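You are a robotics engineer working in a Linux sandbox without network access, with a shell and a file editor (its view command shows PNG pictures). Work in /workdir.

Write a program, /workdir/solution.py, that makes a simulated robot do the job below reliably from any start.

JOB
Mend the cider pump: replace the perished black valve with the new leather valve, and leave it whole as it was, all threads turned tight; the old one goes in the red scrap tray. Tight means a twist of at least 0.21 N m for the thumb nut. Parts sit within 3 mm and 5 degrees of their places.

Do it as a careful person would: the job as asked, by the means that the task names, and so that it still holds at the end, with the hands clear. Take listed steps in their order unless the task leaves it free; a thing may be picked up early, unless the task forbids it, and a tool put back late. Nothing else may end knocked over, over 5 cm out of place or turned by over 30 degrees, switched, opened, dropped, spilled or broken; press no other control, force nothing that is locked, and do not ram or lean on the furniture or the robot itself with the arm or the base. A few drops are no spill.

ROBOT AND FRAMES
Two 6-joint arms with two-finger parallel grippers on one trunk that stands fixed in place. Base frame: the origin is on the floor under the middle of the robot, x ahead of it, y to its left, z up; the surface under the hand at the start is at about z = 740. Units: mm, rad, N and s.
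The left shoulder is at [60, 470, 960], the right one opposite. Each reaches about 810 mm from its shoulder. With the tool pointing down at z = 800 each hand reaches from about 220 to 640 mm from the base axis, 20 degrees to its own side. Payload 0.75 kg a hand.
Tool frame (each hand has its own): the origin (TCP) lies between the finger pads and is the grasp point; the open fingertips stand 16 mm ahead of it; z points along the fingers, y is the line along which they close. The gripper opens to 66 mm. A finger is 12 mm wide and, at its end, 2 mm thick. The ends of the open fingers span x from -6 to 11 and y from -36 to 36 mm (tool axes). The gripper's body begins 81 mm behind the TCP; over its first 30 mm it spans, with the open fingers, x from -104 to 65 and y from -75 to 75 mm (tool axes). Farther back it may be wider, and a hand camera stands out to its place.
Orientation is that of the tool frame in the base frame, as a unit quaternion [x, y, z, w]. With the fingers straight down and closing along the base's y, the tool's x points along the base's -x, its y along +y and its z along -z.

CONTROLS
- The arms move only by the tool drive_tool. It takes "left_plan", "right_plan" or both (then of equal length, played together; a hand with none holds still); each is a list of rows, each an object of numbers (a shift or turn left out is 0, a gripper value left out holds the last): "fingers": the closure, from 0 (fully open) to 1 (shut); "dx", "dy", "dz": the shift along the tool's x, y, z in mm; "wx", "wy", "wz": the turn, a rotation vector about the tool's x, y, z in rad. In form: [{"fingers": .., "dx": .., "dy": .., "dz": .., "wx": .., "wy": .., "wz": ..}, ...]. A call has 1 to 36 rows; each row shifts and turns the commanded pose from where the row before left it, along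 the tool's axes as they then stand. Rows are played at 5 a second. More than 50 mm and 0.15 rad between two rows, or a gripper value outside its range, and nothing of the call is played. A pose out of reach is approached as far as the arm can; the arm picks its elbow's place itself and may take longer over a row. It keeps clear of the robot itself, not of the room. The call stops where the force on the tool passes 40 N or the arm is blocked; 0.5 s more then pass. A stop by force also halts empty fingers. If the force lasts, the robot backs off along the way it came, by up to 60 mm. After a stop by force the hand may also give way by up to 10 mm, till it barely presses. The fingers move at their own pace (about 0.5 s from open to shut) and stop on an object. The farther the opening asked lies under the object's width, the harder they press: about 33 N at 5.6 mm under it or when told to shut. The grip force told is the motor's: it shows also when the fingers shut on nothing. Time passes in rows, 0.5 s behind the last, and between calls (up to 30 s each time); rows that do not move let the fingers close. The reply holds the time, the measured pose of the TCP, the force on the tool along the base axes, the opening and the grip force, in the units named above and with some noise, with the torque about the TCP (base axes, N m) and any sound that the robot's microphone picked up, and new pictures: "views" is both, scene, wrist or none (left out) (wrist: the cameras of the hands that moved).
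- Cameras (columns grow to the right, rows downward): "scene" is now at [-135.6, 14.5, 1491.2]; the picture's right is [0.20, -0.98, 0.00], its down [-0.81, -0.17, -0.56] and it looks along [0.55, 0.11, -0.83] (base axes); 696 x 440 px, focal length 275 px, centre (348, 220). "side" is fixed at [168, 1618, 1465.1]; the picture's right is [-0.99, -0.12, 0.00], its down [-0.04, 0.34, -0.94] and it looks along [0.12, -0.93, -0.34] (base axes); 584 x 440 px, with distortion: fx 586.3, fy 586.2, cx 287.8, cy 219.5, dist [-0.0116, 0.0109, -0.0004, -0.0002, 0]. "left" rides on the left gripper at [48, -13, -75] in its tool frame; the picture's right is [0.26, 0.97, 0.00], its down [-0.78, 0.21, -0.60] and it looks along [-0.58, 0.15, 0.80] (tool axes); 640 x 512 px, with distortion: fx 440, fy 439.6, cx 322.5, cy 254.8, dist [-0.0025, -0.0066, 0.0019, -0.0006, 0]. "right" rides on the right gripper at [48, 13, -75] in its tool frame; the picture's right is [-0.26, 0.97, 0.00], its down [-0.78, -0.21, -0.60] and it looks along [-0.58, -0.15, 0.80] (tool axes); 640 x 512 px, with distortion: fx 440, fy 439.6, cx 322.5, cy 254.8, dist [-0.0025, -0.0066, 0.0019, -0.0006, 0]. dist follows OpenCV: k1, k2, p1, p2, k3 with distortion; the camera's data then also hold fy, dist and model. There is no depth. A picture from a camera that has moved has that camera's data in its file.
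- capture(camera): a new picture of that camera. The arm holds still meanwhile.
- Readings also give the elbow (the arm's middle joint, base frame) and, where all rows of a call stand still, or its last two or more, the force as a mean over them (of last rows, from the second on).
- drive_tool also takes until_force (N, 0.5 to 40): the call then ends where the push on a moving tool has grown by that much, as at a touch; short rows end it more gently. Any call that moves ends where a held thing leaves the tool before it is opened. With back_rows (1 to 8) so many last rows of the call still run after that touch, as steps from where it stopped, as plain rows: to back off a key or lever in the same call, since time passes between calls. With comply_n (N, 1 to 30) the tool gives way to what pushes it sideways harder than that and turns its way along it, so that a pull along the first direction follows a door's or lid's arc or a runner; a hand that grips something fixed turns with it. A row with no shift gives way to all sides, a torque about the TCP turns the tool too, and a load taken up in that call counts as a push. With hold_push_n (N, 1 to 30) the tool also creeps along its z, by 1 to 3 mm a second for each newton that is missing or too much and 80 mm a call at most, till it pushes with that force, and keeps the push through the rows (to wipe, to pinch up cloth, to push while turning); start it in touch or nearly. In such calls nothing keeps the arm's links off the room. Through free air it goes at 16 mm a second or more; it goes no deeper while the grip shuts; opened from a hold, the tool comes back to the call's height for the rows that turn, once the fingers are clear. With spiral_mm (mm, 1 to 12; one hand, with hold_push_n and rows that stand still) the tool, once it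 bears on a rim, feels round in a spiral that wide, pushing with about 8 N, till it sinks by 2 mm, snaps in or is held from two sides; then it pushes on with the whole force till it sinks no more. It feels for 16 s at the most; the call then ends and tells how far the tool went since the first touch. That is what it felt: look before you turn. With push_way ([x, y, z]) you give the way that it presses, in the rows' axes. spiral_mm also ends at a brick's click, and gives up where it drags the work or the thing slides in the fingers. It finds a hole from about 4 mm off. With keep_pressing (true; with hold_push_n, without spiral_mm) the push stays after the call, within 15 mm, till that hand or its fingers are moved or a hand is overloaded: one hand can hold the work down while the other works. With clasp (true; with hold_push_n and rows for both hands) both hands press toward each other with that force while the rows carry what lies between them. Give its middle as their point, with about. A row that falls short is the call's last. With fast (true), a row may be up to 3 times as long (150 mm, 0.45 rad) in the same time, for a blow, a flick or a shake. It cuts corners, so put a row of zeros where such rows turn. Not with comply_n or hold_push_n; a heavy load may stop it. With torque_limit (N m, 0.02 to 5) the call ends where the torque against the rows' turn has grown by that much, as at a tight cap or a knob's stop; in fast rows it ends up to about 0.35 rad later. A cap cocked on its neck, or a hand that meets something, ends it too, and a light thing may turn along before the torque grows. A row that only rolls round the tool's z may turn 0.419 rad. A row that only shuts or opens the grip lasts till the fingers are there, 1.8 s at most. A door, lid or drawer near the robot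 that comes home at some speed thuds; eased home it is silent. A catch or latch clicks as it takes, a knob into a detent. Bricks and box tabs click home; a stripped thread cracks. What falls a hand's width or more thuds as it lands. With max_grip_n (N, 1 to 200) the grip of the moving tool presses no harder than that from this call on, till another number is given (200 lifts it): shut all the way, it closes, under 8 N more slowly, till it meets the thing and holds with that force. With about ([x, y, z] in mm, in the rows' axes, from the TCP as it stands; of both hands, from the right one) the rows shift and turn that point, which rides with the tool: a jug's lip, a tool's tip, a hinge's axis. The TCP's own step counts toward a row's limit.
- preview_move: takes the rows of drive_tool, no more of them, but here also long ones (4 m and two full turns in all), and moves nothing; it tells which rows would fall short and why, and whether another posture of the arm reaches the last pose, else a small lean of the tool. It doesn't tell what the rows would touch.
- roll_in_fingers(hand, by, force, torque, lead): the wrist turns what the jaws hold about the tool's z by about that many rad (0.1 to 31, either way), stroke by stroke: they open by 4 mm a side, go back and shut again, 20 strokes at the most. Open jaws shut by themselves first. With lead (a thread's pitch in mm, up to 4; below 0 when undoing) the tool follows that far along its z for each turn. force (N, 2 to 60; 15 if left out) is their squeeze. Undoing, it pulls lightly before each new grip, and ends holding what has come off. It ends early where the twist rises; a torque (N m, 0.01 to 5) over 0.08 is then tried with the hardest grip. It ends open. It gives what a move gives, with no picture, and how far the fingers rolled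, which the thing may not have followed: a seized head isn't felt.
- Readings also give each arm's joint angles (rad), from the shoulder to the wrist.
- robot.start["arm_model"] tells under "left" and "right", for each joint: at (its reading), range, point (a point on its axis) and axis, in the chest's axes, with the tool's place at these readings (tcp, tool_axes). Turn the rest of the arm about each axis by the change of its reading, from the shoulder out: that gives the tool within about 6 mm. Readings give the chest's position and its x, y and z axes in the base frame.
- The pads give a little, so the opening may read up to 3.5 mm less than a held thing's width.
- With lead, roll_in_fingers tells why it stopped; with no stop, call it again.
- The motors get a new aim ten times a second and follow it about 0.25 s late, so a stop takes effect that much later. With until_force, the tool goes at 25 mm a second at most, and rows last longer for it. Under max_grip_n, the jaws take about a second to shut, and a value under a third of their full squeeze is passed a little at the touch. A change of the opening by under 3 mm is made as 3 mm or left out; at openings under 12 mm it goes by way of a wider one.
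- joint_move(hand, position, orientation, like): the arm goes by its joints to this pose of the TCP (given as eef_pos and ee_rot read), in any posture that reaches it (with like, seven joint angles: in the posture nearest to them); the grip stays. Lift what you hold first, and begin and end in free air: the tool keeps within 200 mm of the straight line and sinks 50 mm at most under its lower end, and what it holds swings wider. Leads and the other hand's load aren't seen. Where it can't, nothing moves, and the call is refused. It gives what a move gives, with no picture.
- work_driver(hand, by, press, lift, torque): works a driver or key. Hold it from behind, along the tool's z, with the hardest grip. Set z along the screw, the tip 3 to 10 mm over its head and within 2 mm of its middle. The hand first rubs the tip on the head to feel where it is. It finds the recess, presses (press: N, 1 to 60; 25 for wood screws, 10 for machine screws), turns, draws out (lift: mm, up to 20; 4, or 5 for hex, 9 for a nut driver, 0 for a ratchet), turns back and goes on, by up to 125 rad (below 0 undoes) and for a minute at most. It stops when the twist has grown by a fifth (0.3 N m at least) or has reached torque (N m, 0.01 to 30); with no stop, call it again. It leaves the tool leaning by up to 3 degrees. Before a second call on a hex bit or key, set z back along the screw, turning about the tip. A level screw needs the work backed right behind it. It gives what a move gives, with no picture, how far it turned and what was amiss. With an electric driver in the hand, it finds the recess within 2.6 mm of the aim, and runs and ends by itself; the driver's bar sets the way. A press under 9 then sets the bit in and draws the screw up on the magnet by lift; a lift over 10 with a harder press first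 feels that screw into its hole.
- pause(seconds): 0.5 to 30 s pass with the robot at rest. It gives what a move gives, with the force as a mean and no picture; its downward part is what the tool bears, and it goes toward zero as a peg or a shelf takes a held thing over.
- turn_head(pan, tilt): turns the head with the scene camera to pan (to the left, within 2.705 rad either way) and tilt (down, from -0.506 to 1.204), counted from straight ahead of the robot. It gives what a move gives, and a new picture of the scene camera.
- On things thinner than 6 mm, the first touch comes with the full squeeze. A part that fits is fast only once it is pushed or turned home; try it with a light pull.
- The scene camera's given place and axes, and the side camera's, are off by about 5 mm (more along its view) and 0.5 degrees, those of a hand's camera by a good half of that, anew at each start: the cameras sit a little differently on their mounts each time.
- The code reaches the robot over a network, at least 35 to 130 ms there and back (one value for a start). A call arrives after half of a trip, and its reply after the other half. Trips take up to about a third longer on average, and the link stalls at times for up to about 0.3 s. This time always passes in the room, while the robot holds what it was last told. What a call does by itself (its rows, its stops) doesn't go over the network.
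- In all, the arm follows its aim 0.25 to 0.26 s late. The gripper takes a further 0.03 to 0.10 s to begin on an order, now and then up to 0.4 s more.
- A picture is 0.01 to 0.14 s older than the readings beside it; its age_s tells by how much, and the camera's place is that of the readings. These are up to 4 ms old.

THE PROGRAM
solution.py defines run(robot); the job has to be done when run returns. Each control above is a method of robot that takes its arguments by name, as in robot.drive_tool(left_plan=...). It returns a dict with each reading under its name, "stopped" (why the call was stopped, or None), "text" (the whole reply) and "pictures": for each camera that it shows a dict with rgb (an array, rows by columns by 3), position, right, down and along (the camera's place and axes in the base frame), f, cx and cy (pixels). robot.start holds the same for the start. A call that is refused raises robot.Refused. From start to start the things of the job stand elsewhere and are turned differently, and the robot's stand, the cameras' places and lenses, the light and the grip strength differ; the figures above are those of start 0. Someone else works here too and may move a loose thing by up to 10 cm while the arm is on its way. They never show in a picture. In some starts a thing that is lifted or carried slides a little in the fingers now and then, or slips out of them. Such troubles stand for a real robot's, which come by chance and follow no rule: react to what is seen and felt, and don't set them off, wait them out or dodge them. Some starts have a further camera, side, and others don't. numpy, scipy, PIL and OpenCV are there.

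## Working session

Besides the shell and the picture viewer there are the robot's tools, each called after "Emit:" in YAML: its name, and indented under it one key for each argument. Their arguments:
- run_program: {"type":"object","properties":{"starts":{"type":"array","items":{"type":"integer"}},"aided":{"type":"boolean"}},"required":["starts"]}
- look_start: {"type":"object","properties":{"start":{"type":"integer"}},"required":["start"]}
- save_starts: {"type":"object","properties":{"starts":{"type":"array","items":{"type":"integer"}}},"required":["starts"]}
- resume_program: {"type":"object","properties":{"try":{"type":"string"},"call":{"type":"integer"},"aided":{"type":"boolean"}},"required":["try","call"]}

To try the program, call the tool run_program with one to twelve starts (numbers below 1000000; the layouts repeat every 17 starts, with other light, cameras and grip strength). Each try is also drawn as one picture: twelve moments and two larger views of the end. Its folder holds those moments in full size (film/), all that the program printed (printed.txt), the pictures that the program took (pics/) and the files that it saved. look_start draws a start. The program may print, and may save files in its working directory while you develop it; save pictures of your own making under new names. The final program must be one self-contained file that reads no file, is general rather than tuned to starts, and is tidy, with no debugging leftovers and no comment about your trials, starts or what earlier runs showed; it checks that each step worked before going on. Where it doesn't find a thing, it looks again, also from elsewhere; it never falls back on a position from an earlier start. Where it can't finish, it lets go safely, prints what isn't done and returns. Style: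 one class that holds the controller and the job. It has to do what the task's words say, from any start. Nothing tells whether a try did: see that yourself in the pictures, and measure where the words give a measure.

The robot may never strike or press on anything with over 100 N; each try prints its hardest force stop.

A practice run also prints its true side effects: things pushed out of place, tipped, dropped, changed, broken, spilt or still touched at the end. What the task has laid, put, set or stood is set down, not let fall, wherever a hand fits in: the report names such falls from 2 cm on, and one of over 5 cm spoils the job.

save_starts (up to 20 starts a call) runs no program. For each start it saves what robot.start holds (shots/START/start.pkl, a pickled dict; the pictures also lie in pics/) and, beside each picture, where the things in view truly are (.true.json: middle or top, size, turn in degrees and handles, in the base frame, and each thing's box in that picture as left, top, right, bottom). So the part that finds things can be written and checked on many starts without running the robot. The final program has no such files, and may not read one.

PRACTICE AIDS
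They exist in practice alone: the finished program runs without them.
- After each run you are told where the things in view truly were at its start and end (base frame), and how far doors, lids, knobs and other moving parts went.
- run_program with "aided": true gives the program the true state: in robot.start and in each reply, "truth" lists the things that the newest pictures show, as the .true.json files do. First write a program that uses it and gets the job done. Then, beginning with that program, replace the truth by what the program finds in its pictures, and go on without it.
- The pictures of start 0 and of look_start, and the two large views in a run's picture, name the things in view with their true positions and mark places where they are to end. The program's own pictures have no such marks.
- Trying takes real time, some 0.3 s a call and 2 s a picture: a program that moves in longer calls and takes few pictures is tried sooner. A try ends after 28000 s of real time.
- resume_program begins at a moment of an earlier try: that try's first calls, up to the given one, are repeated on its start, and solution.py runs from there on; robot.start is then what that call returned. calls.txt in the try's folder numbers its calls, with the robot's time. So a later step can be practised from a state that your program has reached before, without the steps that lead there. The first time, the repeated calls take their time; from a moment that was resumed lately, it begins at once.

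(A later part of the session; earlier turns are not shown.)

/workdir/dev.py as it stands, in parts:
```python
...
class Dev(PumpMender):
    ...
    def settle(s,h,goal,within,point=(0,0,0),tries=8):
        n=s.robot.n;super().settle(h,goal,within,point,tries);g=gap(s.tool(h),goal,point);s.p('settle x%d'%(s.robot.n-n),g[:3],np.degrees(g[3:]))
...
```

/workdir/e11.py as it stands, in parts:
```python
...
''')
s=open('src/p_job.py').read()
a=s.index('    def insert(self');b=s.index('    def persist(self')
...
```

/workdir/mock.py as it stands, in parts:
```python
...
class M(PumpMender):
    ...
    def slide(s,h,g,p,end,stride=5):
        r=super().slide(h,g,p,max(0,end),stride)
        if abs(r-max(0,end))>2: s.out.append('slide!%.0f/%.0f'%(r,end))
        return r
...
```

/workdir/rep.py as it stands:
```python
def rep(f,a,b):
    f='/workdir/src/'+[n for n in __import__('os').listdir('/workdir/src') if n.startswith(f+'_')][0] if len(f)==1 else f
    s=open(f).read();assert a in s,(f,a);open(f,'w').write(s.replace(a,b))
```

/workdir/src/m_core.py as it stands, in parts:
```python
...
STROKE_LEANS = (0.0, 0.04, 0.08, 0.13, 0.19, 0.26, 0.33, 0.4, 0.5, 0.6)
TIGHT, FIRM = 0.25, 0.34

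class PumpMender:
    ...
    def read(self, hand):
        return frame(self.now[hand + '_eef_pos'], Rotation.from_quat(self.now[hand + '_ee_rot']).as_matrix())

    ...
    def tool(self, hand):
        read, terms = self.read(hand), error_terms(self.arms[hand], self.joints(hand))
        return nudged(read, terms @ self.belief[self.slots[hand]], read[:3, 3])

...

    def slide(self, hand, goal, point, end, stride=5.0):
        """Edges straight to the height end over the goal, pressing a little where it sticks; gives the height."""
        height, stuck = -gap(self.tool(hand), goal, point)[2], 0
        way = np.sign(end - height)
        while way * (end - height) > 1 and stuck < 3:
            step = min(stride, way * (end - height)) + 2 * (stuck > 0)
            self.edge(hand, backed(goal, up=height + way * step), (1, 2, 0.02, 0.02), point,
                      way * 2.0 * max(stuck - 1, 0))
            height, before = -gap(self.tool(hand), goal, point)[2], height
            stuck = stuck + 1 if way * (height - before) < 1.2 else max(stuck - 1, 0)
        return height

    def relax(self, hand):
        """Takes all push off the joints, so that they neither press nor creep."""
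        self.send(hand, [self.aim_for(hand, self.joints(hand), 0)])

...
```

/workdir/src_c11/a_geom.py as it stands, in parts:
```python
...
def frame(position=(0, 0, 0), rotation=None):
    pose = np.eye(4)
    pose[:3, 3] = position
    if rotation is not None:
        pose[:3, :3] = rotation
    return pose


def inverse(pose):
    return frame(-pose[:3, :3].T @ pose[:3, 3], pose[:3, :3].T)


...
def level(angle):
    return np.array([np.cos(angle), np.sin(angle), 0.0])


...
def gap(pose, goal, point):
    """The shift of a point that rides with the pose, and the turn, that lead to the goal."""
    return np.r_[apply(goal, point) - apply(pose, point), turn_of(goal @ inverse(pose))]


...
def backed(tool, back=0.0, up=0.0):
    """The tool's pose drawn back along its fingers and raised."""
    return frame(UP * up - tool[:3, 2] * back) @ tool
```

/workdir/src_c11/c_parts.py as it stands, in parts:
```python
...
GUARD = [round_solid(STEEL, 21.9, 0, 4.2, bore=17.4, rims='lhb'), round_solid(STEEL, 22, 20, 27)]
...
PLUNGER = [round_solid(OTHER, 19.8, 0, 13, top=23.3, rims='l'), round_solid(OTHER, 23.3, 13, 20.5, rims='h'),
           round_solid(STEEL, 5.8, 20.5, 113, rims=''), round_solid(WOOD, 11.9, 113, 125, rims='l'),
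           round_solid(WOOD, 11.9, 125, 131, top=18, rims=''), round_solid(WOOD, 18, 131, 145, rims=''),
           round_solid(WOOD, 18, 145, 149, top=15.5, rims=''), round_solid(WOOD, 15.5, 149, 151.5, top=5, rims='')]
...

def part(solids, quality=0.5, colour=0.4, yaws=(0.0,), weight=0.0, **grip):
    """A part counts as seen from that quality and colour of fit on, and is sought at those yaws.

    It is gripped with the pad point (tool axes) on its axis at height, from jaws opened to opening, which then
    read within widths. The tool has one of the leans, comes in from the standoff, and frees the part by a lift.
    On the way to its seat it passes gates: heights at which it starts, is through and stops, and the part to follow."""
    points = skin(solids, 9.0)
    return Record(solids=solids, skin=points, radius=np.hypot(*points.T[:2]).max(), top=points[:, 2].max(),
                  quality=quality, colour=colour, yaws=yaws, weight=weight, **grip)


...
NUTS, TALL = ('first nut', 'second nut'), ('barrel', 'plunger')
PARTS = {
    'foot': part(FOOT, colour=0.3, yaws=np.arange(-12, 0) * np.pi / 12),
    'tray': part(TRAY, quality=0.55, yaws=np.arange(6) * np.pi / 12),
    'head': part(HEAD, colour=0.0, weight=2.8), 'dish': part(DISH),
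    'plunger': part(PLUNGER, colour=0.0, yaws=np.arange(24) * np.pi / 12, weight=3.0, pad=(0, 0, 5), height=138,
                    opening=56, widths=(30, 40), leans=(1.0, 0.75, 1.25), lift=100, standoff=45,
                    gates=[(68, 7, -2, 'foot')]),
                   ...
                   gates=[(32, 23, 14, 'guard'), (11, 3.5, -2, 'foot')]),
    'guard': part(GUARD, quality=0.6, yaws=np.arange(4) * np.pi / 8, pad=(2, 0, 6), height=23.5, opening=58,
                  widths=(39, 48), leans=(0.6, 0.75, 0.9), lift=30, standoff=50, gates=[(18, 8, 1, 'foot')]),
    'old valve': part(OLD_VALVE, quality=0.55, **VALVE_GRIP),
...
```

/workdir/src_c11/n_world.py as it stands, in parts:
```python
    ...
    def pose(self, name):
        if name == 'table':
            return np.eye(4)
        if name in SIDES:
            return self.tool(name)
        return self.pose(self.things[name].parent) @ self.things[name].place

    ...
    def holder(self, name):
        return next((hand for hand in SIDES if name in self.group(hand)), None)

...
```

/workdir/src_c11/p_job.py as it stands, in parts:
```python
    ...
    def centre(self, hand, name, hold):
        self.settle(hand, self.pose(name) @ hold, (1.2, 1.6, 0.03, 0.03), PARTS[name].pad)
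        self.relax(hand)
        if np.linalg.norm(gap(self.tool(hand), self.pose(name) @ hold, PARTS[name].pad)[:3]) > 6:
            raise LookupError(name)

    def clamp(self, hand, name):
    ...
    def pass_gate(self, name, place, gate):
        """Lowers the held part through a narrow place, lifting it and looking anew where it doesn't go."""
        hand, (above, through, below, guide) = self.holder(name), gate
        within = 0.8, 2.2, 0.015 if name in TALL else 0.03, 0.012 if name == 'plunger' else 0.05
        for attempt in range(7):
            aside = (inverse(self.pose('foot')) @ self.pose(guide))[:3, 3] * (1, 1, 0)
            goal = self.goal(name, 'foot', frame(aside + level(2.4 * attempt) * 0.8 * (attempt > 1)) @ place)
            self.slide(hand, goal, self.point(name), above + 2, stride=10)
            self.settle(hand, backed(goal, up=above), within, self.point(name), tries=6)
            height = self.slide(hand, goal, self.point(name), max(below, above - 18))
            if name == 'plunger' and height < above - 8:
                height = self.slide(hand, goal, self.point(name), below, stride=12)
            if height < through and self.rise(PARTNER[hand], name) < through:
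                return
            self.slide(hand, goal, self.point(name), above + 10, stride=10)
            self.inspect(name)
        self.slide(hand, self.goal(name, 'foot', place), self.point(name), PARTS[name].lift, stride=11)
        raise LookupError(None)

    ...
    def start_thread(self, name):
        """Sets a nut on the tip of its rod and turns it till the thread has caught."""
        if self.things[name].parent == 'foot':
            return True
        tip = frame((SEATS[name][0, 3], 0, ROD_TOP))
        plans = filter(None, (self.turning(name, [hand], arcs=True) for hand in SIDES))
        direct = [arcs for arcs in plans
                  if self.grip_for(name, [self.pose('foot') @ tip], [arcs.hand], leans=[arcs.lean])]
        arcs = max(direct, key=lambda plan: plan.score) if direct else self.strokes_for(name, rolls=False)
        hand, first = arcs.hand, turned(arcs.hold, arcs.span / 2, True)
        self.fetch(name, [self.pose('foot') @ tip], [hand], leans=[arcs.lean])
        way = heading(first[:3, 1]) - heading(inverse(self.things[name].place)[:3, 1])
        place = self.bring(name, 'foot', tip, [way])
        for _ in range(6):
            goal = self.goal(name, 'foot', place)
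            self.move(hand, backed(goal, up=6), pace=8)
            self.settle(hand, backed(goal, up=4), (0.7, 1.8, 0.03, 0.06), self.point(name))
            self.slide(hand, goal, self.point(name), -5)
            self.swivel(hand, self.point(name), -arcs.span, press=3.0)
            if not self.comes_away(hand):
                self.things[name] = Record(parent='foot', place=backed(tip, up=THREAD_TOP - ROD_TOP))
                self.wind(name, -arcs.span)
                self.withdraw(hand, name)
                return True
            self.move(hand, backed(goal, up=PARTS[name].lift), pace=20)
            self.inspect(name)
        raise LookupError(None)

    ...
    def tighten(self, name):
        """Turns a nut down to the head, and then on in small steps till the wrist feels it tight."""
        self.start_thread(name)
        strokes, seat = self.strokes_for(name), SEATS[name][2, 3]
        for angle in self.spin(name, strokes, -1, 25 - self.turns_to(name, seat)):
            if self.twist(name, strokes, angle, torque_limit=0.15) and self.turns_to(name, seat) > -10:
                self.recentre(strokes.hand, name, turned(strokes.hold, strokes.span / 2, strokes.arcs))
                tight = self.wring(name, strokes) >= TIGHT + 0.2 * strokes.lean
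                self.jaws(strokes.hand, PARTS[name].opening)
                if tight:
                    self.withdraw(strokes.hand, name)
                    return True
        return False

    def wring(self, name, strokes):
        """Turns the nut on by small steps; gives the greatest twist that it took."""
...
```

```bash
cd /workdir && cat dev.py mk.sh rep.py mock.py dbg.py show.py; ls runs | tail -30
```

```text
import pickle,time,traceback
np.set_printoptions(suppress=True,linewidth=200,precision=1)
MAXREC=6
TRUE={'plunger':'pump plunger','foot':'cider pump foot','barrel':'copper barrel','head':'pump head','guard':'valve guard','old valve':'perished black valve','new valve':'new leather valve','tray':'red scrap tray'}
class Counted:
    def __init__(s,r,n=0): s.r=r;s.n=n;s.start=r.start;s.Refused=r.Refused;s.truth=None
    def __getattr__(s,k):
        def call(**a):
            out=getattr(s.r,k)(**a);s.n+=1
            if k=='capture': s.truth=out.get('truth')
            for l in out['text'].split('\n'):
                if 'sound' in l.lower() or 'hear' in l.lower(): print('  #%d SOUND'%s.n,l[:150])
            if out.get('stopped'): print('  #%d STOP'%s.n,out['stopped'][:130])
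            return out
        return call
class Dev(PumpMender):
    STATE=('motors','belief','doubt','mounts','things','arms')
    def __init__(s,robot):
        s.log=[];s.calls=[];s.marks={};s.first=0
        s.nrec=0
        if RESUME and robot.start['time']>5:
            L=pickle.load(open('/workdir/runs/%s/log.pkl'%RESUME[0],'rb'));n,st=L['marks'][RESUME[1]]
            s.robot=Counted(robot,n);s.now=st.pop('now');s.__dict__.update(pickle.loads(st['p']));s.first=RESUME[1];s.slots=st['slots'];s.marks={k:v for k,v in L['marks'].items() if k<RESUME[1]}
            assert abs(robot.start['time']-s.now['time'])<3,'not the resumed moment'
            if s.things.pop('knob',0):
                for n in ('plunger','head'): s.things[n]=Record(parent='foot',place=SEATS[n].copy())
            for m in s.motors.values():
                if not hasattr(m,'pivot'): m.pivot=np.array([280.,0,1090]);m.lag=LAG_MEAN;m.doubt=np.diag(LAG_SPREAD**2)
        else: super().__init__(Counted(robot))
    def p(s,*a): print('  #%d t%.0f'%(s.robot.n,s.now['time']),*a)
    def drive(s,h,rows,**o):
        r=super().drive(h,rows,**o);m=s.motors[h]
        if r=='the arm did not follow': s.p('NOFOLLOW',s.now['text'][:900])
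        s.calls.append(dict(n=s.robot.n,h=h,aim=m.aim.copy(),q=s.joints(h),lag=m.lag.copy(),pivot=m.pivot,F=np.array(s.now[h+'_contact_force']),M=np.array(s.now[h+'_wrist_torque']),w=s.width(h),stop=r,tool=s.tool(h),rows=len(rows),fing='fingers' in rows[0] or 'dx' not in rows[0],held=s.group(h)[1:2]))
        return r
    def view(s,h):
        v=super().view(h);v.i=len(s.log)
        s.log.append(dict(h=h,tag='#%d'%s.robot.n,jpg=cv2.imencode('.jpg',v.rgb,[1,95])[1],pose=v.pose,focal=v.focal,centre=v.centre,mount=s.mounts[h],width=s.width(h),tool=s.tool(h),truth=s.robot.truth,world={n:s.pose(n) for n in s.things},hiding=v.hiding,parents={n:t.parent for n,t in s.things.items()},fits=[]))
        return v
    def match(s,view,name,guesses,spread,reach):
        global fit
        old=fit;got=[]
        def spy(*a): got.append(old(*a));return got[-1]
        fit=spy
        try: r=super().match(view,name,guesses,spread,reach)
        finally: fit=old
        if got:
            b=r or max(got,key=lambda f:f.quality+f.colour/2)
            s.log[view.i]['fits'].append((name,s.shape(name)[1],b.pose,view.pose,r is not None,b.quality,b.colour,b.count))
            s.p('v%d %s %s q%.2f c%.2f n%d'%(view.i,name,'ok' if r else 'BAD',b.quality,b.colour,b.count),'d',b.pose[:3,3]-guesses[0][:3,3] if len(guesses)==1 else b.pose[:3,3],'tilt %.1f'%np.degrees(np.arccos(min(1,b.pose[2,2]))),s.err(name,b.pose) if name!='foot' else '')
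        return r
    def err(s,name,pose):
        T=[o for o in s.robot.truth or [] if 'centre' in o and o['name']==TRUE.get(name,'thumb nut')]
        if not T: return ''
        o=min(T,key=lambda o:np.linalg.norm(pose[:2,3]-o['centre'][:2]));c=apply(pose,(0,-17.5*(name=='head'),o['size'][2]/2-(name=='head')))
        F=[o for o in s.robot.truth if 'centre' in o and o['name']==TRUE['foot']]
        off=np.r_[s.pose('foot')[:2,3]-F[0]['centre'][:2],0] if F else 0
        return 'err %s true %s yaw %.0f tilt %.0f'%(c-o['centre']-off,o['centre'],o['yaw'],o['tilt'])
    def slide(s,h,goal,point,end,stride=5.):
        n=s.robot.n;r=super().slide(h,goal,point,end,stride);s.p('slide to %.0f x%d: %.1f aside'%(end,s.robot.n-n,r),np.degrees(gap(s.tool(h),goal,point)[3:]),gap(s.tool(h),goal,point)[:2],'F',s.now[h+'_contact_force']);return r
    def settle(s,h,goal,within,point=(0,0,0),tries=8):
        n=s.robot.n;super().settle(h,goal,within,point,tries);g=gap(s.tool(h),goal,point);s.p('settle x%d'%(s.robot.n-n),g[:3],np.degrees(g[3:]))
    def clamp(s,h,n):
        try: super().clamp(h,n)
        finally: s.p('clamp',h,n,s.width(h),s.now[h+'_gripper_force'])
    def comes_away(s,h):
        z=s.tool(h)[2,3];r=super().comes_away(h);s.p('pull',r,'%.1f'%(s.tool(h)[2,3]-z),s.width(h));return r
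    def wring(s,n,k): c=s.robot.n;r=super().wring(n,k);s.p('wring %.2f x%d'%(r,s.robot.n-c),s.width(k.hand));return r
    def recover(s,n):
        s.p('RECOVER',n,[l.strip()[-30:] for l in traceback.format_exception(s.why)[-3:-1] for l in l.split('\n')[:1]] if s.why else '');s.nrec+=1
        if s.nrec>MAXREC: raise RuntimeError('dev limit')
        super().recover(n)
    why=None
    def rise(s,h,n): r=super().rise(h,n);s.p('rise %.1f'%r);return r
    def pass_gate(s,n,p,g): s.p('gate',n,g);super().pass_gate(n,p,g)
    def turning(s,n,hands,arcs):
        b=super().turning(n,hands,arcs)
        if b: s.p('turning',arcs,b.hand,'span %.1f lean %.2f'%(b.span,b.lean))
        return b
    def take(s,n,g): s.p('take',n,g.hand,'lean %.2f merit %.2f to'%(np.arccos(min(1,-g.hold[2,2])),g.merit),g.target[:3,3]);super().take(n,g)
    def follow(s,h,g):
        t=s.now['time'];super().follow(h,g);s.p('went',h,g[:3,3],'off',s.tool(h)[:3,3]-g[:3,3],'%.0fs'%(s.now['time']-t))
    def steps(s): return super().steps()[s.first:LAST]
    def persist(s,step,*a):
        k=s.first;s.first+=1;s.p('=== STEP',k,a[0])
        s.marks[k]=(s.robot.n,dict(p=pickle.dumps({n:getattr(s,n) for n in s.STATE}),slots=s.slots,now={n:v for n,v in s.now.items() if n!='pictures'}))
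        def spy(*a):
            try: return step(*a)
            except LookupError as e: s.why=e;raise
        super().persist(spy,*a)
def run(robot):
    import sys,os,io,contextlib
    d=Dev(robot);buf=io.StringIO()
    try:
        with contextlib.redirect_stdout(buf):
            try: d.mend()
            except Exception: print(traceback.format_exc())
    finally:
        t=buf.getvalue();open('dev.txt','w').write(t);pickle.dump(dict(log=d.log,marks=d.marks,calls=d.calls,arms=d.arms),open('log.pkl','wb'))
        print('t%.0f'%d.now['time'],' | '.join([l.strip()[:110] for l in t.split('\n') if any(k in l for k in ('RECOVER','NOFOLLOW','Stopped','SOUND','Error','could not'))][:8]),'| steps done:',t.count('Done:'))
#!/bin/sh
# mk.sh: final program; mk.sh dev [LAST [RUN STEP]]: with the logging subclass, stopping before step LAST, resuming at STEP of RUN
cd /workdir
if [ "$1" = dev ]; then
 cat src/[a-y]_*.py dev.py > solution.py
 echo "LAST=${2:-None}" >> solution.py
 if [ -n "$3" ]; then echo "RESUME=('$3',$4)" >> solution.py; grep "STEP $4 " runs/$3/dev.txt; else echo "RESUME=None" >> solution.py; fi
else cat src/[a-z]_*.py > solution.py; fi
python3 -m py_compile solution.py
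def rep(f,a,b):
    f='/workdir/src/'+[n for n in __import__('os').listdir('/workdir/src') if n.startswith(f+'_')][0] if len(f)==1 else f
    s=open(f).read();assert a in s,(f,a);open(f,'w').write(s.replace(a,b))
import pickle,json,glob,sys,time
exec(''.join(open(f).read() for f in sorted(glob.glob('/workdir/src/[a-y]_*.py'))))
np.set_printoptions(suppress=True,linewidth=200,precision=2)
def truth(i):
    S=pickle.load(open(f'/workdir/shots/{i%17}/start.pkl','rb'));T={}
    for f in glob.glob(f'/workdir/shots/{i%17}/pics/*.true.json'):
        for o in json.load(open(f))['things']:
            if 'centre' in o: T[o['name']]=o
    def P(n,z,d): o=T.get(n,d);return standing(o['centre'][0],o['centre'][1],z,np.radians(o['yaw']))
    W={'foot':P('cider pump foot',740,0),'new valve':P('new leather valve',744,dict(centre=(450,380),yaw=0)),'tray':P('red scrap tray',740,dict(centre=(520,-300),yaw=0))}
    if i>=17:
        r=np.random.default_rng(i)
        while 1:
            f=(r.uniform(310,465),r.uniform(-100,120));v=(r.uniform(400,505),r.uniform(200,490));t=(r.uniform(430,590),r.uniform(-380,-100))
            if np.hypot(*np.subtract(f,v))>215 and np.hypot(*np.subtract(f,t))>215: break
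        W={'foot':standing(*f,740,r.uniform(-2.3,-.75)),'new valve':standing(*v,744),'tray':standing(*t,740,r.uniform(-.3,.3))}
    return S,W
class Fake:
    class Refused(Exception): pass
    def __init__(s,S): s.start=S;s.now=dict(S);s.now['stopped']=None;s.t=0;s.cmd={};s.q={};s.grip=24
    def drive_tool(s,**k):
        h='left' if 'left_plan' in k else 'right';rows=k[h+'_plan'];assert 1<=len(rows)<=36;s.t+=.65+.2*len(rows);arm=s.m.arms[h]
        if h not in s.cmd: s.cmd[h]=s.m.read(h);s.q[h]=s.m.joints(h)
        for r in rows:
            d=[r.get(a,0) for a in ('dx','dy','dz','wx','wy','wz')];s.cmd[h]=s.cmd[h]@frame(d[:3],turn(d[3:]))
            a=solve(arm,s.cmd[h]);assert a is not None and a[2]>.2,'short %s'%a
            sag,play=lag_terms(arm,s.q[h],s.m.motors[h].pivot,s.m.load(h));a=a-sag@LAG_MEAN;play=play@LAG_MEAN;s.q[h]=np.clip(s.q[h],a-play,a+play)
            if 'fingers' in r: s.now[h+'_width']=max(66*(1-r['fingers']),s.grip if r['fingers']==1 else 0);s.t+=.3
        T=forward(arm,s.q[h])[0];s.now[h+'_eef_pos']=T[:3,3];s.now[h+'_ee_rot']=Rotation.from_matrix(T[:3,:3]).as_quat();s.now[h+'_joint angles']=np.insert(s.q[h],2,0)
        return dict(s.now)
class M(PumpMender):
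    def __init__(s,i):
        S,s.W=truth(i);r=Fake(S);r.m=s;super().__init__(r);s.out=[];s.views=0
    def calibrate_cameras(s):
        for h in SIDES: s.mounts[h]=inverse(s.read(h))@camera_pose(s.now['pictures'][h])
    def view(s,h): s.views+=1;return Record(pose=s.tool(h)@s.mounts[h],focal=np.array([440,440.]),centre=np.array([320,256.]))
    def discover(s,v,n):
        s.W.setdefault(n,s.pose(n));p=project(v,s.W[n][:3,3])
        if not(40<p[0]<600 and 30<p[1]<400): return False
        s.note(n,'table',s.W[n]);return True
    def sight(s,h,n): s.views+=1
    def match(s,v,n,g,p,r): return Record(pose=g[0],weight=p)
    def vantages(s,h,n):
        r=super().vantages(h,n);s.out.append('eye'+'+'.join('%.1f/%.1f'%(wrap(heading(t[:3,1])-1.57),np.arccos(min(1,-t[2,2]))) for t in r));return r
    def clamp(s,h,n): s.robot.grip=np.mean(PARTS[n].widths);super().clamp(h,n)
    def slide(s,h,g,p,end,stride=5):
        r=super().slide(h,g,p,max(0,end),stride)
        if abs(r-max(0,end))>2: s.out.append('slide!%.0f/%.0f'%(r,end))
        return r
    def comes_away(s,h): return s.holder(NUTS[0]) is None and s.holder(NUTS[1]) is None
    def twist(s,n,k,a,**o): s.robot.grip=26;super().twist(n,k,a,**o);return bool(o) and s.things[n].place[2,3]<=156
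    def wring(s,n,k): super().wring(n,k);return .45
    def strokes_for(s,n,rolls=True):
        b=super().strokes_for(n,rolls)
        if len(s.out)<2 or not rolls: s.out.append('%s%s %.1f/%.2f'%('arc' if b.arcs else 'rol',b.hand[0],b.span,b.lean))
        return b
    def take(s,n,g):
        s.out.append('%s:%s%.1f m%.1f'%(n[:3],g.hand[0],np.arccos(min(1,-g.hold[2,2])),g.merit))
        super().take(n,g)
    def release(s,n,p,pl):
        if p=='table': s.out.append('>(%d,%d)'%tuple(pl[:2,3]))
        super().release(n,p,pl)
    def close_in(s,n):
        t=s.robot.t;r=super().close_in(n)
        if abs(project(s.view(r),s.pose(n)[:3,3])-(320,256)).max()>170: s.out.append('NOGAZE '+n)
        return r
    def recover(s,n): s.out.append('RECOVER %s'%n);super().recover(n)
    def route(s,h,g):
        try: return super().route(h,g)
        except RuntimeError:
            pts,sc=s.outside(h),s.scene(s.group(h))
            print('NOWAY',h,[(T[:3,3],s.joints_for(h,T),round(room(s.arms[h],s.joints(h),T,pts,sc),1)) for T in (s.tool(h),g)],s.group(h));raise
    def travel(s,h,g):
        if V: print('travel',h,g[:3,3],'way %.2f lean %.2f'%(heading(g[:3,1])-1.57,np.arccos(-g[2,2])),s.joints_for(h,g),flush=True)
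        super().travel(h,g)
V=0
if __name__=='__main__':
    import traceback
    V='v' in sys.argv
    for i in [int(a) for a in sys.argv[1:] if a!='v']:
        m=M(i);t=time.time()
        try:
            for st in m.steps(): m.persist(*st[1:])
            m.let_go();r='OK'
        except Exception as e:
            r='FAIL %s: %r'%(st[0],e)
            if V or not isinstance(e,RuntimeError): traceback.print_exc()
        print(i,m.W['foot'][:2,3].round(),round(np.degrees(heading(m.W['foot'][:3,0]))),r,'sim %.0f cpu %.0f views %d'%(m.robot.t,time.time()-t,m.views),' '.join(m.out),flush=True)
import pickle,json,glob,sys,os,time
for _f in sorted(glob.glob('/workdir/src/[a-l]_*.py')): exec(open(_f).read())
from mont import mont
np.set_printoptions(suppress=True,linewidth=200,precision=2)
def readpose(r,h): return frame(r[h+'_eef_pos'],Rotation.from_quat(r[h+'_ee_rot']).as_matrix())
def draw(v,items,sc=1,gam=0.7,sp=4):
    im=cv2.resize((255*(v.rgb[...,::-1]/255.)**gam).astype(np.uint8),None,fx=sc,fy=sc,interpolation=cv2.INTER_CUBIC)
    fr=cv2.resize(v.free.astype(np.uint8),None,fx=sc,fy=sc,interpolation=cv2.INTER_NEAREST)==0
    im[...,0][fr]=np.minimum(im[...,0][fr].astype(int)+50,255)
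    for k,(S,M) in enumerate(items):
        P,T=visible_outline(v,S,M,[it for j,it in enumerate(items) if j!=k],sp)
        for p in (project(v,apply(M,P))+0.5)*sc-0.5: cv2.circle(im,tuple(int(c*16) for c in p),12,[(255,0,255),(0,255,0),(255,255,0),(0,0,255)][k%4],-1,cv2.LINE_AA,4)
    return im
# show.py RUN cols scale [idx...] : logged views with the fitted outlines
from dbg import *
sys.modules["__main__"].Record=Record
def views(run):
    L=pickle.load(open(glob.glob('/workdir/runs/'+run+'*')[0]+'/log.pkl','rb'));out=[]
    for e in L['log']:
        v=Record(**e);v.rgb=cv2.imdecode(v.jpg,1);v.tone=cv2.GaussianBlur(16*np.sqrt(v.rgb.astype(np.float32)),(0,0),0.7);v.clues=None
        v.free=np.zeros(v.rgb.shape[:2],bool);v.free[5:-5,5:-5]=True;mask_fingers(v,v.mount,v.width);out.append(v)
    return out
def marked(v,sc=1):
    if not v.fits: return draw(v,[],sc)
    v.pose=v.fits[-1][3]
    return draw(v,[(PARTS[n].solids if isinstance(al,bool) else al,v.pose@inverse(vp)@p) for n,al,p,vp,*_ in v.fits],sc,sp=7)
if __name__=='__main__':
    V=views(sys.argv[1]);idx=[int(a) for a in sys.argv[4:]] or range(len(V))
    mont([marked(V[i]) for i in idx],'v/m1.png',int(sys.argv[2]),float(sys.argv[3]),[f'{i} {V[i].h} {V[i].tag}' for i in idx])
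031_start9
032_start9
033_start9
034_start9
035_start0
036_start9
037_start0
038_start0
039_start0
040_start0
041_start18
041_start20
041_start22
041_start24
041_start25
041_start26
041_start30
041_start33
042_start10
042_start11
042_start15
042_start18
042_start2
042_start20
042_start22
042_start24
042_start25
042_start26
042_start30
042_start33
```

```bash
cd /workdir && grep -h "RECOVER" runs/041_*/dev.txt runs/042_*/dev.txt | wc -l; for d in runs/041_* runs/042_*; do echo "$d: $(grep -E 'RECOVER' $d/dev.txt | cut -c1-75 | tr '\n' ';' | cut -c1-400)"; done; cat t42.py; cat t31.py
```

```text
44
runs/041_start18:   #655 t887 RECOVER barrel ['lution.py", line 1481, in lift', '.py", line 1;  #664 t904 RECOVER guard ['on.py", line 1442, in approach', 'ution.py", li;
runs/041_start20:   #609 t921 RECOVER foot ['ion.py", line 1519, in release', 'ution.py", lin;  #677 t1010 RECOVER foot ['ion.py", line 1519, in release', 'ution.py", li;  #747 t1101 RECOVER foot ['ion.py", line 1519, in release', 'ution.py", li;  #813 t1187 RECOVER foot ['ion.py", line 1519, in release', 'ution.py", li;  #877 t1269 RECOVER foot ['ion.py", line 1519, in release', 'ution.py", li;  #940 t1353 RECOVER
runs/041_start22:   #130 t237 RECOVER foot ['on.py", line 1442, in approach', 'ution.py", lin;  #775 t1210 RECOVER foot ['ution.py", line 1882, in clamp', 'ution.py", li;
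runs/041_start24:   #359 t577 RECOVER new valve ['on.py", line 1442, in approach', 'ution.py";  #474 t748 RECOVER barrel ['ution.py", line 1882, in clamp', 'ution.py", l;
runs/041_start25: 
runs/041_start26:   #574 t903 RECOVER foot ['ion.py", line 1519, in release', 'ution.py", lin;  #585 t928 RECOVER foot ['on.py", line 1442, in approach', 'ution.py", lin;  #651 t1015 RECOVER foot ['ion.py", line 1519, in release', 'ution.py", li;  #662 t1040 RECOVER foot ['on.py", line 1442, in approach', 'ution.py", li;  #671 t1059 RECOVER foot ['on.py", line 1442, in approach', 'ution.py", li;  #680 t1079 RECOVER
runs/041_start30:   #782 t1178 RECOVER foot ['ion.py", line 1750, in tighten', 'ution.py", li;
runs/041_start33:   #230 t414 RECOVER foot ['tion.py", line 1900, in follow', 'tion.py", line;
runs/042_start10:   #596 t946 RECOVER second nut ['on.py", line 1495, in approach', 'ution.py;
runs/042_start11: 
runs/042_start15:   #701 t1093 RECOVER None ['n.py", line 1959, in pass_gate', 'n.py", line 1;  #1072 t1583 RECOVER None ['olution.py", line 1972, in spy', 'y", line 179;  #1130 t1674 RECOVER first nut ['lution.py", line 936, in drive', 'y", lin;
runs/042_start18:   #1046 t1446 RECOVER None ['y", line 1780, in start_thread', 'ution.py", l;  #1671 t2327 RECOVER second nut ['ution.py", line 1826, in wring', 'ution.;
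runs/042_start2:   #634 t962 RECOVER first nut ['on.py", line 1495, in approach', 'ution.py";
runs/042_start20:   #54 t101 RECOVER first nut ['on.py", line 1706, in recentre', 'tion.py", ;
runs/042_start22:   #408 t652 RECOVER old valve ['lution.py", line 936, in drive', 'y", line ;  #471 t753 RECOVER guard ['on.py", line 1495, in approach', 'ution.py", li;  #904 t1430 RECOVER second nut ['on.py", line 1706, in recentre', 'tion.py;
runs/042_start24:   #122 t217 RECOVER first nut ['lution.py", line 936, in drive', 'y", line ;  #694 t1012 RECOVER first nut ['on.py", line 1495, in approach', 'ution.py;
runs/042_start25:   #173 t273 RECOVER second nut ['on.py", line 1706, in recentre', 'tion.py";  #187 t291 RECOVER second nut ['on.py", line 1505, in approach', 'tion.py";  #252 t380 RECOVER second nut ['on.py", line 1706, in recentre', 'tion.py";  #801 t1121 RECOVER second nut ['lution.py", line 936, in drive', 'y", lin;  #820 t1148 RECOVER second nut ['on.py", line 1505, in approach', 'tion.py;  #829 t1164 RECOVER
runs/042_start26:   #486 t792 RECOVER barrel ['on.py", line 1495, in approach', 'ution.py", l;
runs/042_start30: 
runs/042_start33:   #304 t516 RECOVER barrel ['lution.py", line 936, in drive', 'y", line 108;
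# track of a held part's bottom relative to the foot's seat: RUN name a b
from dbg import *
sys.modules['__main__'].Record=Record
L=pickle.load(open(glob.glob('runs/'+sys.argv[1]+'*')[0]+'/log.pkl','rb'));name=sys.argv[2]
a,b=int(sys.argv[3]),int(sys.argv[4]);q0=None
f=lambda v,k=0:' '.join('%*.*f'%(4+k,k,x) for x in v)
V=[(int(v['tag'][1:]),v) for v in L['log']]
for i,c in enumerate(L['calls']):
    if not a<=c['n']<=b or c['held']!=[name]: continue
    n,v=next((n,v) for n,v in V if n>c['n'])
    last=[d for d in L['calls'] if d['n']<n and d['h']==c['h']][-1]
    P=c['tool']@inverse(last['tool'])@v['world'][name];S=v['world']['foot']@SEATS[name]
    if q0 is None: q0=c['q'];print(q0)
    print(c['n'],'dq',f((c['q']-q0)*1000),'| daim',f((c['aim']-(a0 if i>1 and 'a0' in globals() else c['aim']))*1000),'| e',f((c['aim']-c['q'])*1000),'| p',f(P[:3,3]-S[:3,3],1),'tilt',f(np.degrees(P[:2,2]),1),'S' if c['stop'] else '');q0=c['q'];a0=c['aim']
from show import *
V=views(sys.argv[1])
idx=list(map(int,sys.argv[4:]))
mont([draw(V[i],[],1,0.7)[::-1,::-1].copy() for i in idx],'v/m1.png',int(sys.argv[2]),float(sys.argv[3]),[str(i) for i in idx])
```

```bash
cd /workdir && python3 - <<'E'
from rep import rep
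rep('c',"def part(solids, quality=0.5, colour=0.4, yaws=(0.0,), weight=0.0, **grip):","def part(solids, quality=0.5, colour=0.4, yaws=(0.0,), leeway=0.2, weight=0.0, **grip):")
rep('c','''    """A part counts as seen from that quality and colour of fit on, and is sought at those yaws.
''','''    """A part counts as seen from that quality and colour of fit on, is sought at those yaws, and set within a leeway.
''')
rep('c',"quality=quality, colour=colour, yaws=yaws, weight=weight, **grip)","quality=quality, colour=colour, yaws=yaws, leeway=leeway, weight=weight, **grip)")
rep('c',"""    'plunger': part(PLUNGER, colour=0.0, yaws=np.arange(24) * np.pi / 12, weight=3.0, pad=(0, 0, 5), height=138,
                    opening=56, widths=(30, 40), leans=(1.0, 0.75, 1.25), lift=100, standoff=45,""","""    'plunger': part(PLUNGER, colour=0.0, yaws=np.arange(24) * np.pi / 12, leeway=0.013, weight=3.0, pad=(0, 0, 5),
                    height=138, opening=56, widths=(30, 40), leans=(1.0, 0.75, 1.25), lift=100, standoff=45,""")
rep('c',"""    'guard': part(GUARD, quality=0.6, yaws=np.arange(4) * np.pi / 8, pad=(2, 0, 6), height=23.5, opening=58,
                  widths=(39, 48), leans=(0.6, 0.75, 0.9), lift=30, standoff=50, gates=[(18, 8, 1, 'foot')]),""","""    'guard': part(GUARD, quality=0.6, yaws=np.arange(4) * np.pi / 8, leeway=0.04, pad=(2, 0, 6), height=23.5,
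                  opening=58, widths=(39, 48), leans=(0.6, 0.75, 0.9), lift=30, standoff=50,
                  gates=[(18, 8, 1, 'foot')]),""")
rep('m','''    def slide(self, hand, goal, point, end, stride=5.0):
        """Edges straight to the height end over the goal, pressing a little where it sticks; gives the height."""
        height, stuck = -gap(self.tool(hand), goal, point)[2], 0
''','''    def slide(self, name, goal, end, stride=5.0):
        """Edges the held part to the height end over the goal, pressing a little where it sticks; gives the height."""
        hand, point = self.holder(name), self.point(name)
        height, stuck = -gap(self.tool(hand), goal, point)[2], 0
''')
rep('m',"(1, 2, 0.02, 0.02), point,","(1, 2, 0.02, PARTS[name].leeway), point,")
import re
s=open('src/p_job.py').read()
s,n=re.subn(r"self\.slide\(hand, (start|goal|self\.goal\(name, 'foot', place\)), self\.point\(name\), ",r"self.slide(name, \1, ",s);print(n)
open('src/p_job.py','w').write(s)
rep('p','''        self.settle(hand, self.pose(name) @ hold, (1.2, 1.6, 0.03, 0.03), PARTS[name].pad)
        self.relax(hand)
        if np.linalg.norm(gap(self.tool(hand), self.pose(name) @ hold, PARTS[name].pad)[:3]) > 6:
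            raise LookupError(name)
''','''        goal, pad, within = self.pose(name) @ hold, PARTS[name].pad, (1.2, 1.6, 0.03, 0.03)
        self.settle(hand, goal, within, pad)
        self.relax(hand)
        if np.linalg.norm(gap(self.tool(hand), goal, pad)[:3]) > 3:
            self.settle(hand, goal, within, pad)
        if np.linalg.norm(gap(self.tool(hand), goal, pad)[:3]) > 6:
            raise LookupError(name)
''')
rep('p','''        within = 0.8, 2.2, 0.015 if name in TALL else 0.03, 0.012 if name == 'plunger' else 0.05
        for attempt in range(7):
            aside = (inverse(self.pose('foot')) @ self.pose(guide))[:3, 3] * (1, 1, 0)
            goal = self.goal(name, 'foot', frame(aside + level(2.4 * attempt) * 0.8 * (attempt > 1)) @ place)
''','''        within, drift = (0.8, 2.2, 0.015 if name in TALL else 0.03, PARTS[name].leeway), np.zeros(3)
        for attempt in range(7):
            aside = (inverse(self.pose('foot')) @ self.pose(guide))[:3, 3] + level(2.4 * attempt) * 0.8 * (attempt > 1)
            goal = frame(drift) @ self.goal(name, 'foot', frame(aside * (1, 1, 0)) @ place)
''')
rep('p','''                return
            self.slide(name, goal, above + 10, stride=10)
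''','''                return
            drift = gap(self.tool(hand), goal, self.point(name))[:3] * (0.5, 0.5, 0) * (height >= through)
            self.slide(name, goal, above + 10, stride=10)
''')
rep('p',"self.settle(hand, backed(goal, up=4), (0.7, 1.8, 0.03, 0.06), self.point(name))","self.settle(hand, backed(goal, up=4), (0.7, 1.8, 0.03, PARTS[name].leeway), self.point(name))")
rep('m',"TIGHT, FIRM = 0.25, 0.34","TIGHT, FIRM = 0.33, 0.36")
rep('p',"self.wring(name, strokes) >= TIGHT + 0.2 * strokes.lean","self.wring(name, strokes) >= TIGHT")
rep('dev.py',"""    def slide(s,h,goal,point,end,stride=5.):
        n=s.robot.n;r=super().slide(h,goal,point,end,stride)""","""    def slide(s,name,goal,end,stride=5.):
        h,point=s.holder(name),s.point(name);n=s.robot.n;r=super().slide(name,goal,end,stride)""")
rep('mock.py',"""    def slide(s,h,g,p,end,stride=5):
        r=super().slide(h,g,p,max(0,end),stride)""","""    def slide(s,n,g,end,stride=5):
        r=super().slide(n,g,max(0,end),stride)""")
E
grep -n "slide(" src/*.py
```

```text
9
src/m_core.py:187:    def slide(self, name, goal, end, stride=5.0):
src/p_job.py:50:        if self.slide(name, start, height, stride=11) < height - 8:
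src/p_job.py:51:            self.slide(name, start, -4)
src/p_job.py:98:        if self.slide(name, goal, -14) > 9:
src/p_job.py:110:            self.slide(name, goal, above + 2, stride=10)
src/p_job.py:112:            height = self.slide(name, goal, max(below, above - 18))
src/p_job.py:114:                height = self.slide(name, goal, below, stride=12)
src/p_job.py:118:            self.slide(name, goal, above + 10, stride=10)
src/p_job.py:120:        self.slide(name, self.goal(name, 'foot', place), PARTS[name].lift, stride=11)
src/p_job.py:304:            self.slide(name, goal, -5)
```

```bash
cd /workdir && python3 t31.py 042_start25 3 0.8 121 122 123 125 127 129 && cp v/m1.png v/m2.png && python3 t31.py 042_start33 3 0.8 35 36 37 38 39 40; sed -n '/#801/,$p' runs/042_start25/dev.txt | cut -c1-170 | head -40
```

```text
  #801 STOP stopped in row 4 (right hand): the held thing left the tool; the commanded pose is now the measured one
  #801 t1121 RECOVER second nut ['lution.py", line 936, in drive', 'y", line 1082, in notice_slips']
  #804 t1128 went right [194.3 -43.3 909.1] off [-0.1 -1.1 -0.3] 4s
  #805 t1128 v121 second nut ok q0.76 c0.54 n54 d [ 2.7  2.4 -3.1] tilt 0.2 err [-2.   0.3 -6.1] true [290.0, -15.0, 752.0] yaw 148 tilt 52
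  #805 t1128 turning True right span 0.8 lean 0.19
  #805 t1128 take second nut right lean 0.19 merit 1.03 to [428.7   8.9 903. ]
  #807 t1136 went right [293.3 -17.4 788.2] off [0.8 0.1 0.1] 4s
  #808 t1136 v122 second nut BAD q0.53 c0.51 n108 d [ 1.8  7.7 -2.1] tilt 0.5 err [-0.1  8.  -8.2] true [290.0, -15.0, 752.0] yaw 148 tilt 52
  #808 t1136 v122 second nut ok q0.57 c0.50 n109 d [ 1.6  7.  -1.5] tilt 1.8 err [-0.2  7.4 -7.6] true [290.0, -15.0, 752.0] yaw 148 tilt 52
  #809 t1137 settle x0 [-1.6 -0.2  0.2] [-0.   0.  -0.2]
  #810 t1137 v123 second nut ok q0.58 c0.49 n119 d [-0.5  2.4 -3.3] tilt 0.2 err [ -0.9   9.7 -10.8] true [290.0, -15.0, 752.0] yaw 148 tilt 52
  #819 t1147 settle x8 [-4.6 -1.1 -6.6] [-0.8 -0.6  0.9]
  #820 t1148 RECOVER second nut ['on.py", line 1505, in approach', 'tion.py", line 1511, in centre']
  #823 t1154 went right [198.1 -31.7 901.2] off [-0.5  1.7 -2.3] 4s
  #824 t1154 v124 second nut ok q0.82 c0.63 n55 d [ 4.5 -7.9 -3.6] tilt 0.2 err [  2.6   1.8 -14.4] true [291.0, -15.0, 752.0] yaw 148 tilt 52
  #824 t1154 turning True right span 0.8 lean 0.19
  #824 t1154 take second nut right lean 0.19 merit 1.03 to [428.7   8.9 903. ]
  #826 t1162 went right [298.9 -15.9 779.8] off [-0.6 -0.1 -2.7] 4s
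  #827 t1162 v125 second nut ok q0.55 c0.43 n112 d [-0.6  7.8  4. ] tilt 0.7 err [  2.1   9.6 -10.4] true [291.0, -15.0, 752.0] yaw 148 tilt 52
  #828 t1164 settle x0 [ 0.9 -0.2  1.4] [ 0.3  0.1 -0.2]
  #829 t1164 v126 second nut BAD q0.53 c0.55 n120 d [-5.   2.1 -5.1] tilt 0.1 err [ -3.   11.7 -15.5] true [291.0, -15.0, 752.0] yaw 148 tilt 52
  #829 t1164 v126 second nut BAD q0.54 c0.55 n112 d [ -2.3   0.3 -14.9] tilt 1.6 err [ -0.1  10.1 -25.4] true [291.0, -15.0, 752.0] yaw 148 tilt 52
  #829 t1164 RECOVER second nut ['on.py", line 1503, in approach', 'ution.py", line 1176, in sight']
  #832 t1170 went right [201.9 -31.5 901.7] off [0.1 1.7 2.3] 4s
  #833 t1170 v127 second nut ok q0.83 c0.61 n55 d [ 0.1 -7.4 -3. ] tilt 0.2 err [  2.1   2.2 -13.4] true [291.0, -15.0, 752.0] yaw 148 tilt 52
  #833 t1170 turning True right span 0.8 lean 0.19
  #833 t1170 take second nut right lean 0.19 merit 1.03 to [428.7   8.9 903. ]
  #835 t1178 went right [298.4 -15.5 780.9] off [-0.2 -1.7 -3.4] 4s
  #836 t1178 v128 second nut ok q0.56 c0.45 n109 d [-1.3  4.6 -3.7] tilt 0.8 err [  0.9   6.8 -17.1] true [291.0, -15.0, 752.0] yaw 148 tilt 52
  #837 t1180 settle x0 [-0.2  0.3  0.7] [-0.1 -0.   0. ]
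  #838 t1180 v129 second nut BAD q0.55 c0.50 n121 d [-4.   7.4  0.9] tilt 0.2 err [ -3.2  14.2 -16.1] true [291.0, -15.0, 752.0] yaw 148 tilt 52
  #838 t1180 v129 second nut ok q0.56 c0.49 n121 d [-0.7  6.2  0.5] tilt 1.6 err [ -0.   13.2 -16.6] true [291.0, -15.0, 752.0] yaw 148 tilt 52
  #839 STOP stopped in row 4 (right hand): the force on the tool passed its limit at 40 N (the readings are from after the stop); the commande
  #847 t1190 settle x8 [ -6.4  -5.1 -12.8] [-2.   0.4  0.4]
  #848 t1190 RECOVER second nut ['on.py", line 1505, in approach', 'tion.py", line 1511, in centre']
Stopped, as dev limit. Not done: start the second nut on its rod; start the first nut on its rod; run the first nut down; tighten the second nut; tighten the first nut; c
  #850 t1197 went right [ 300. -380. 1060.] off [-4.1  2.2 -8.7] 5s
```

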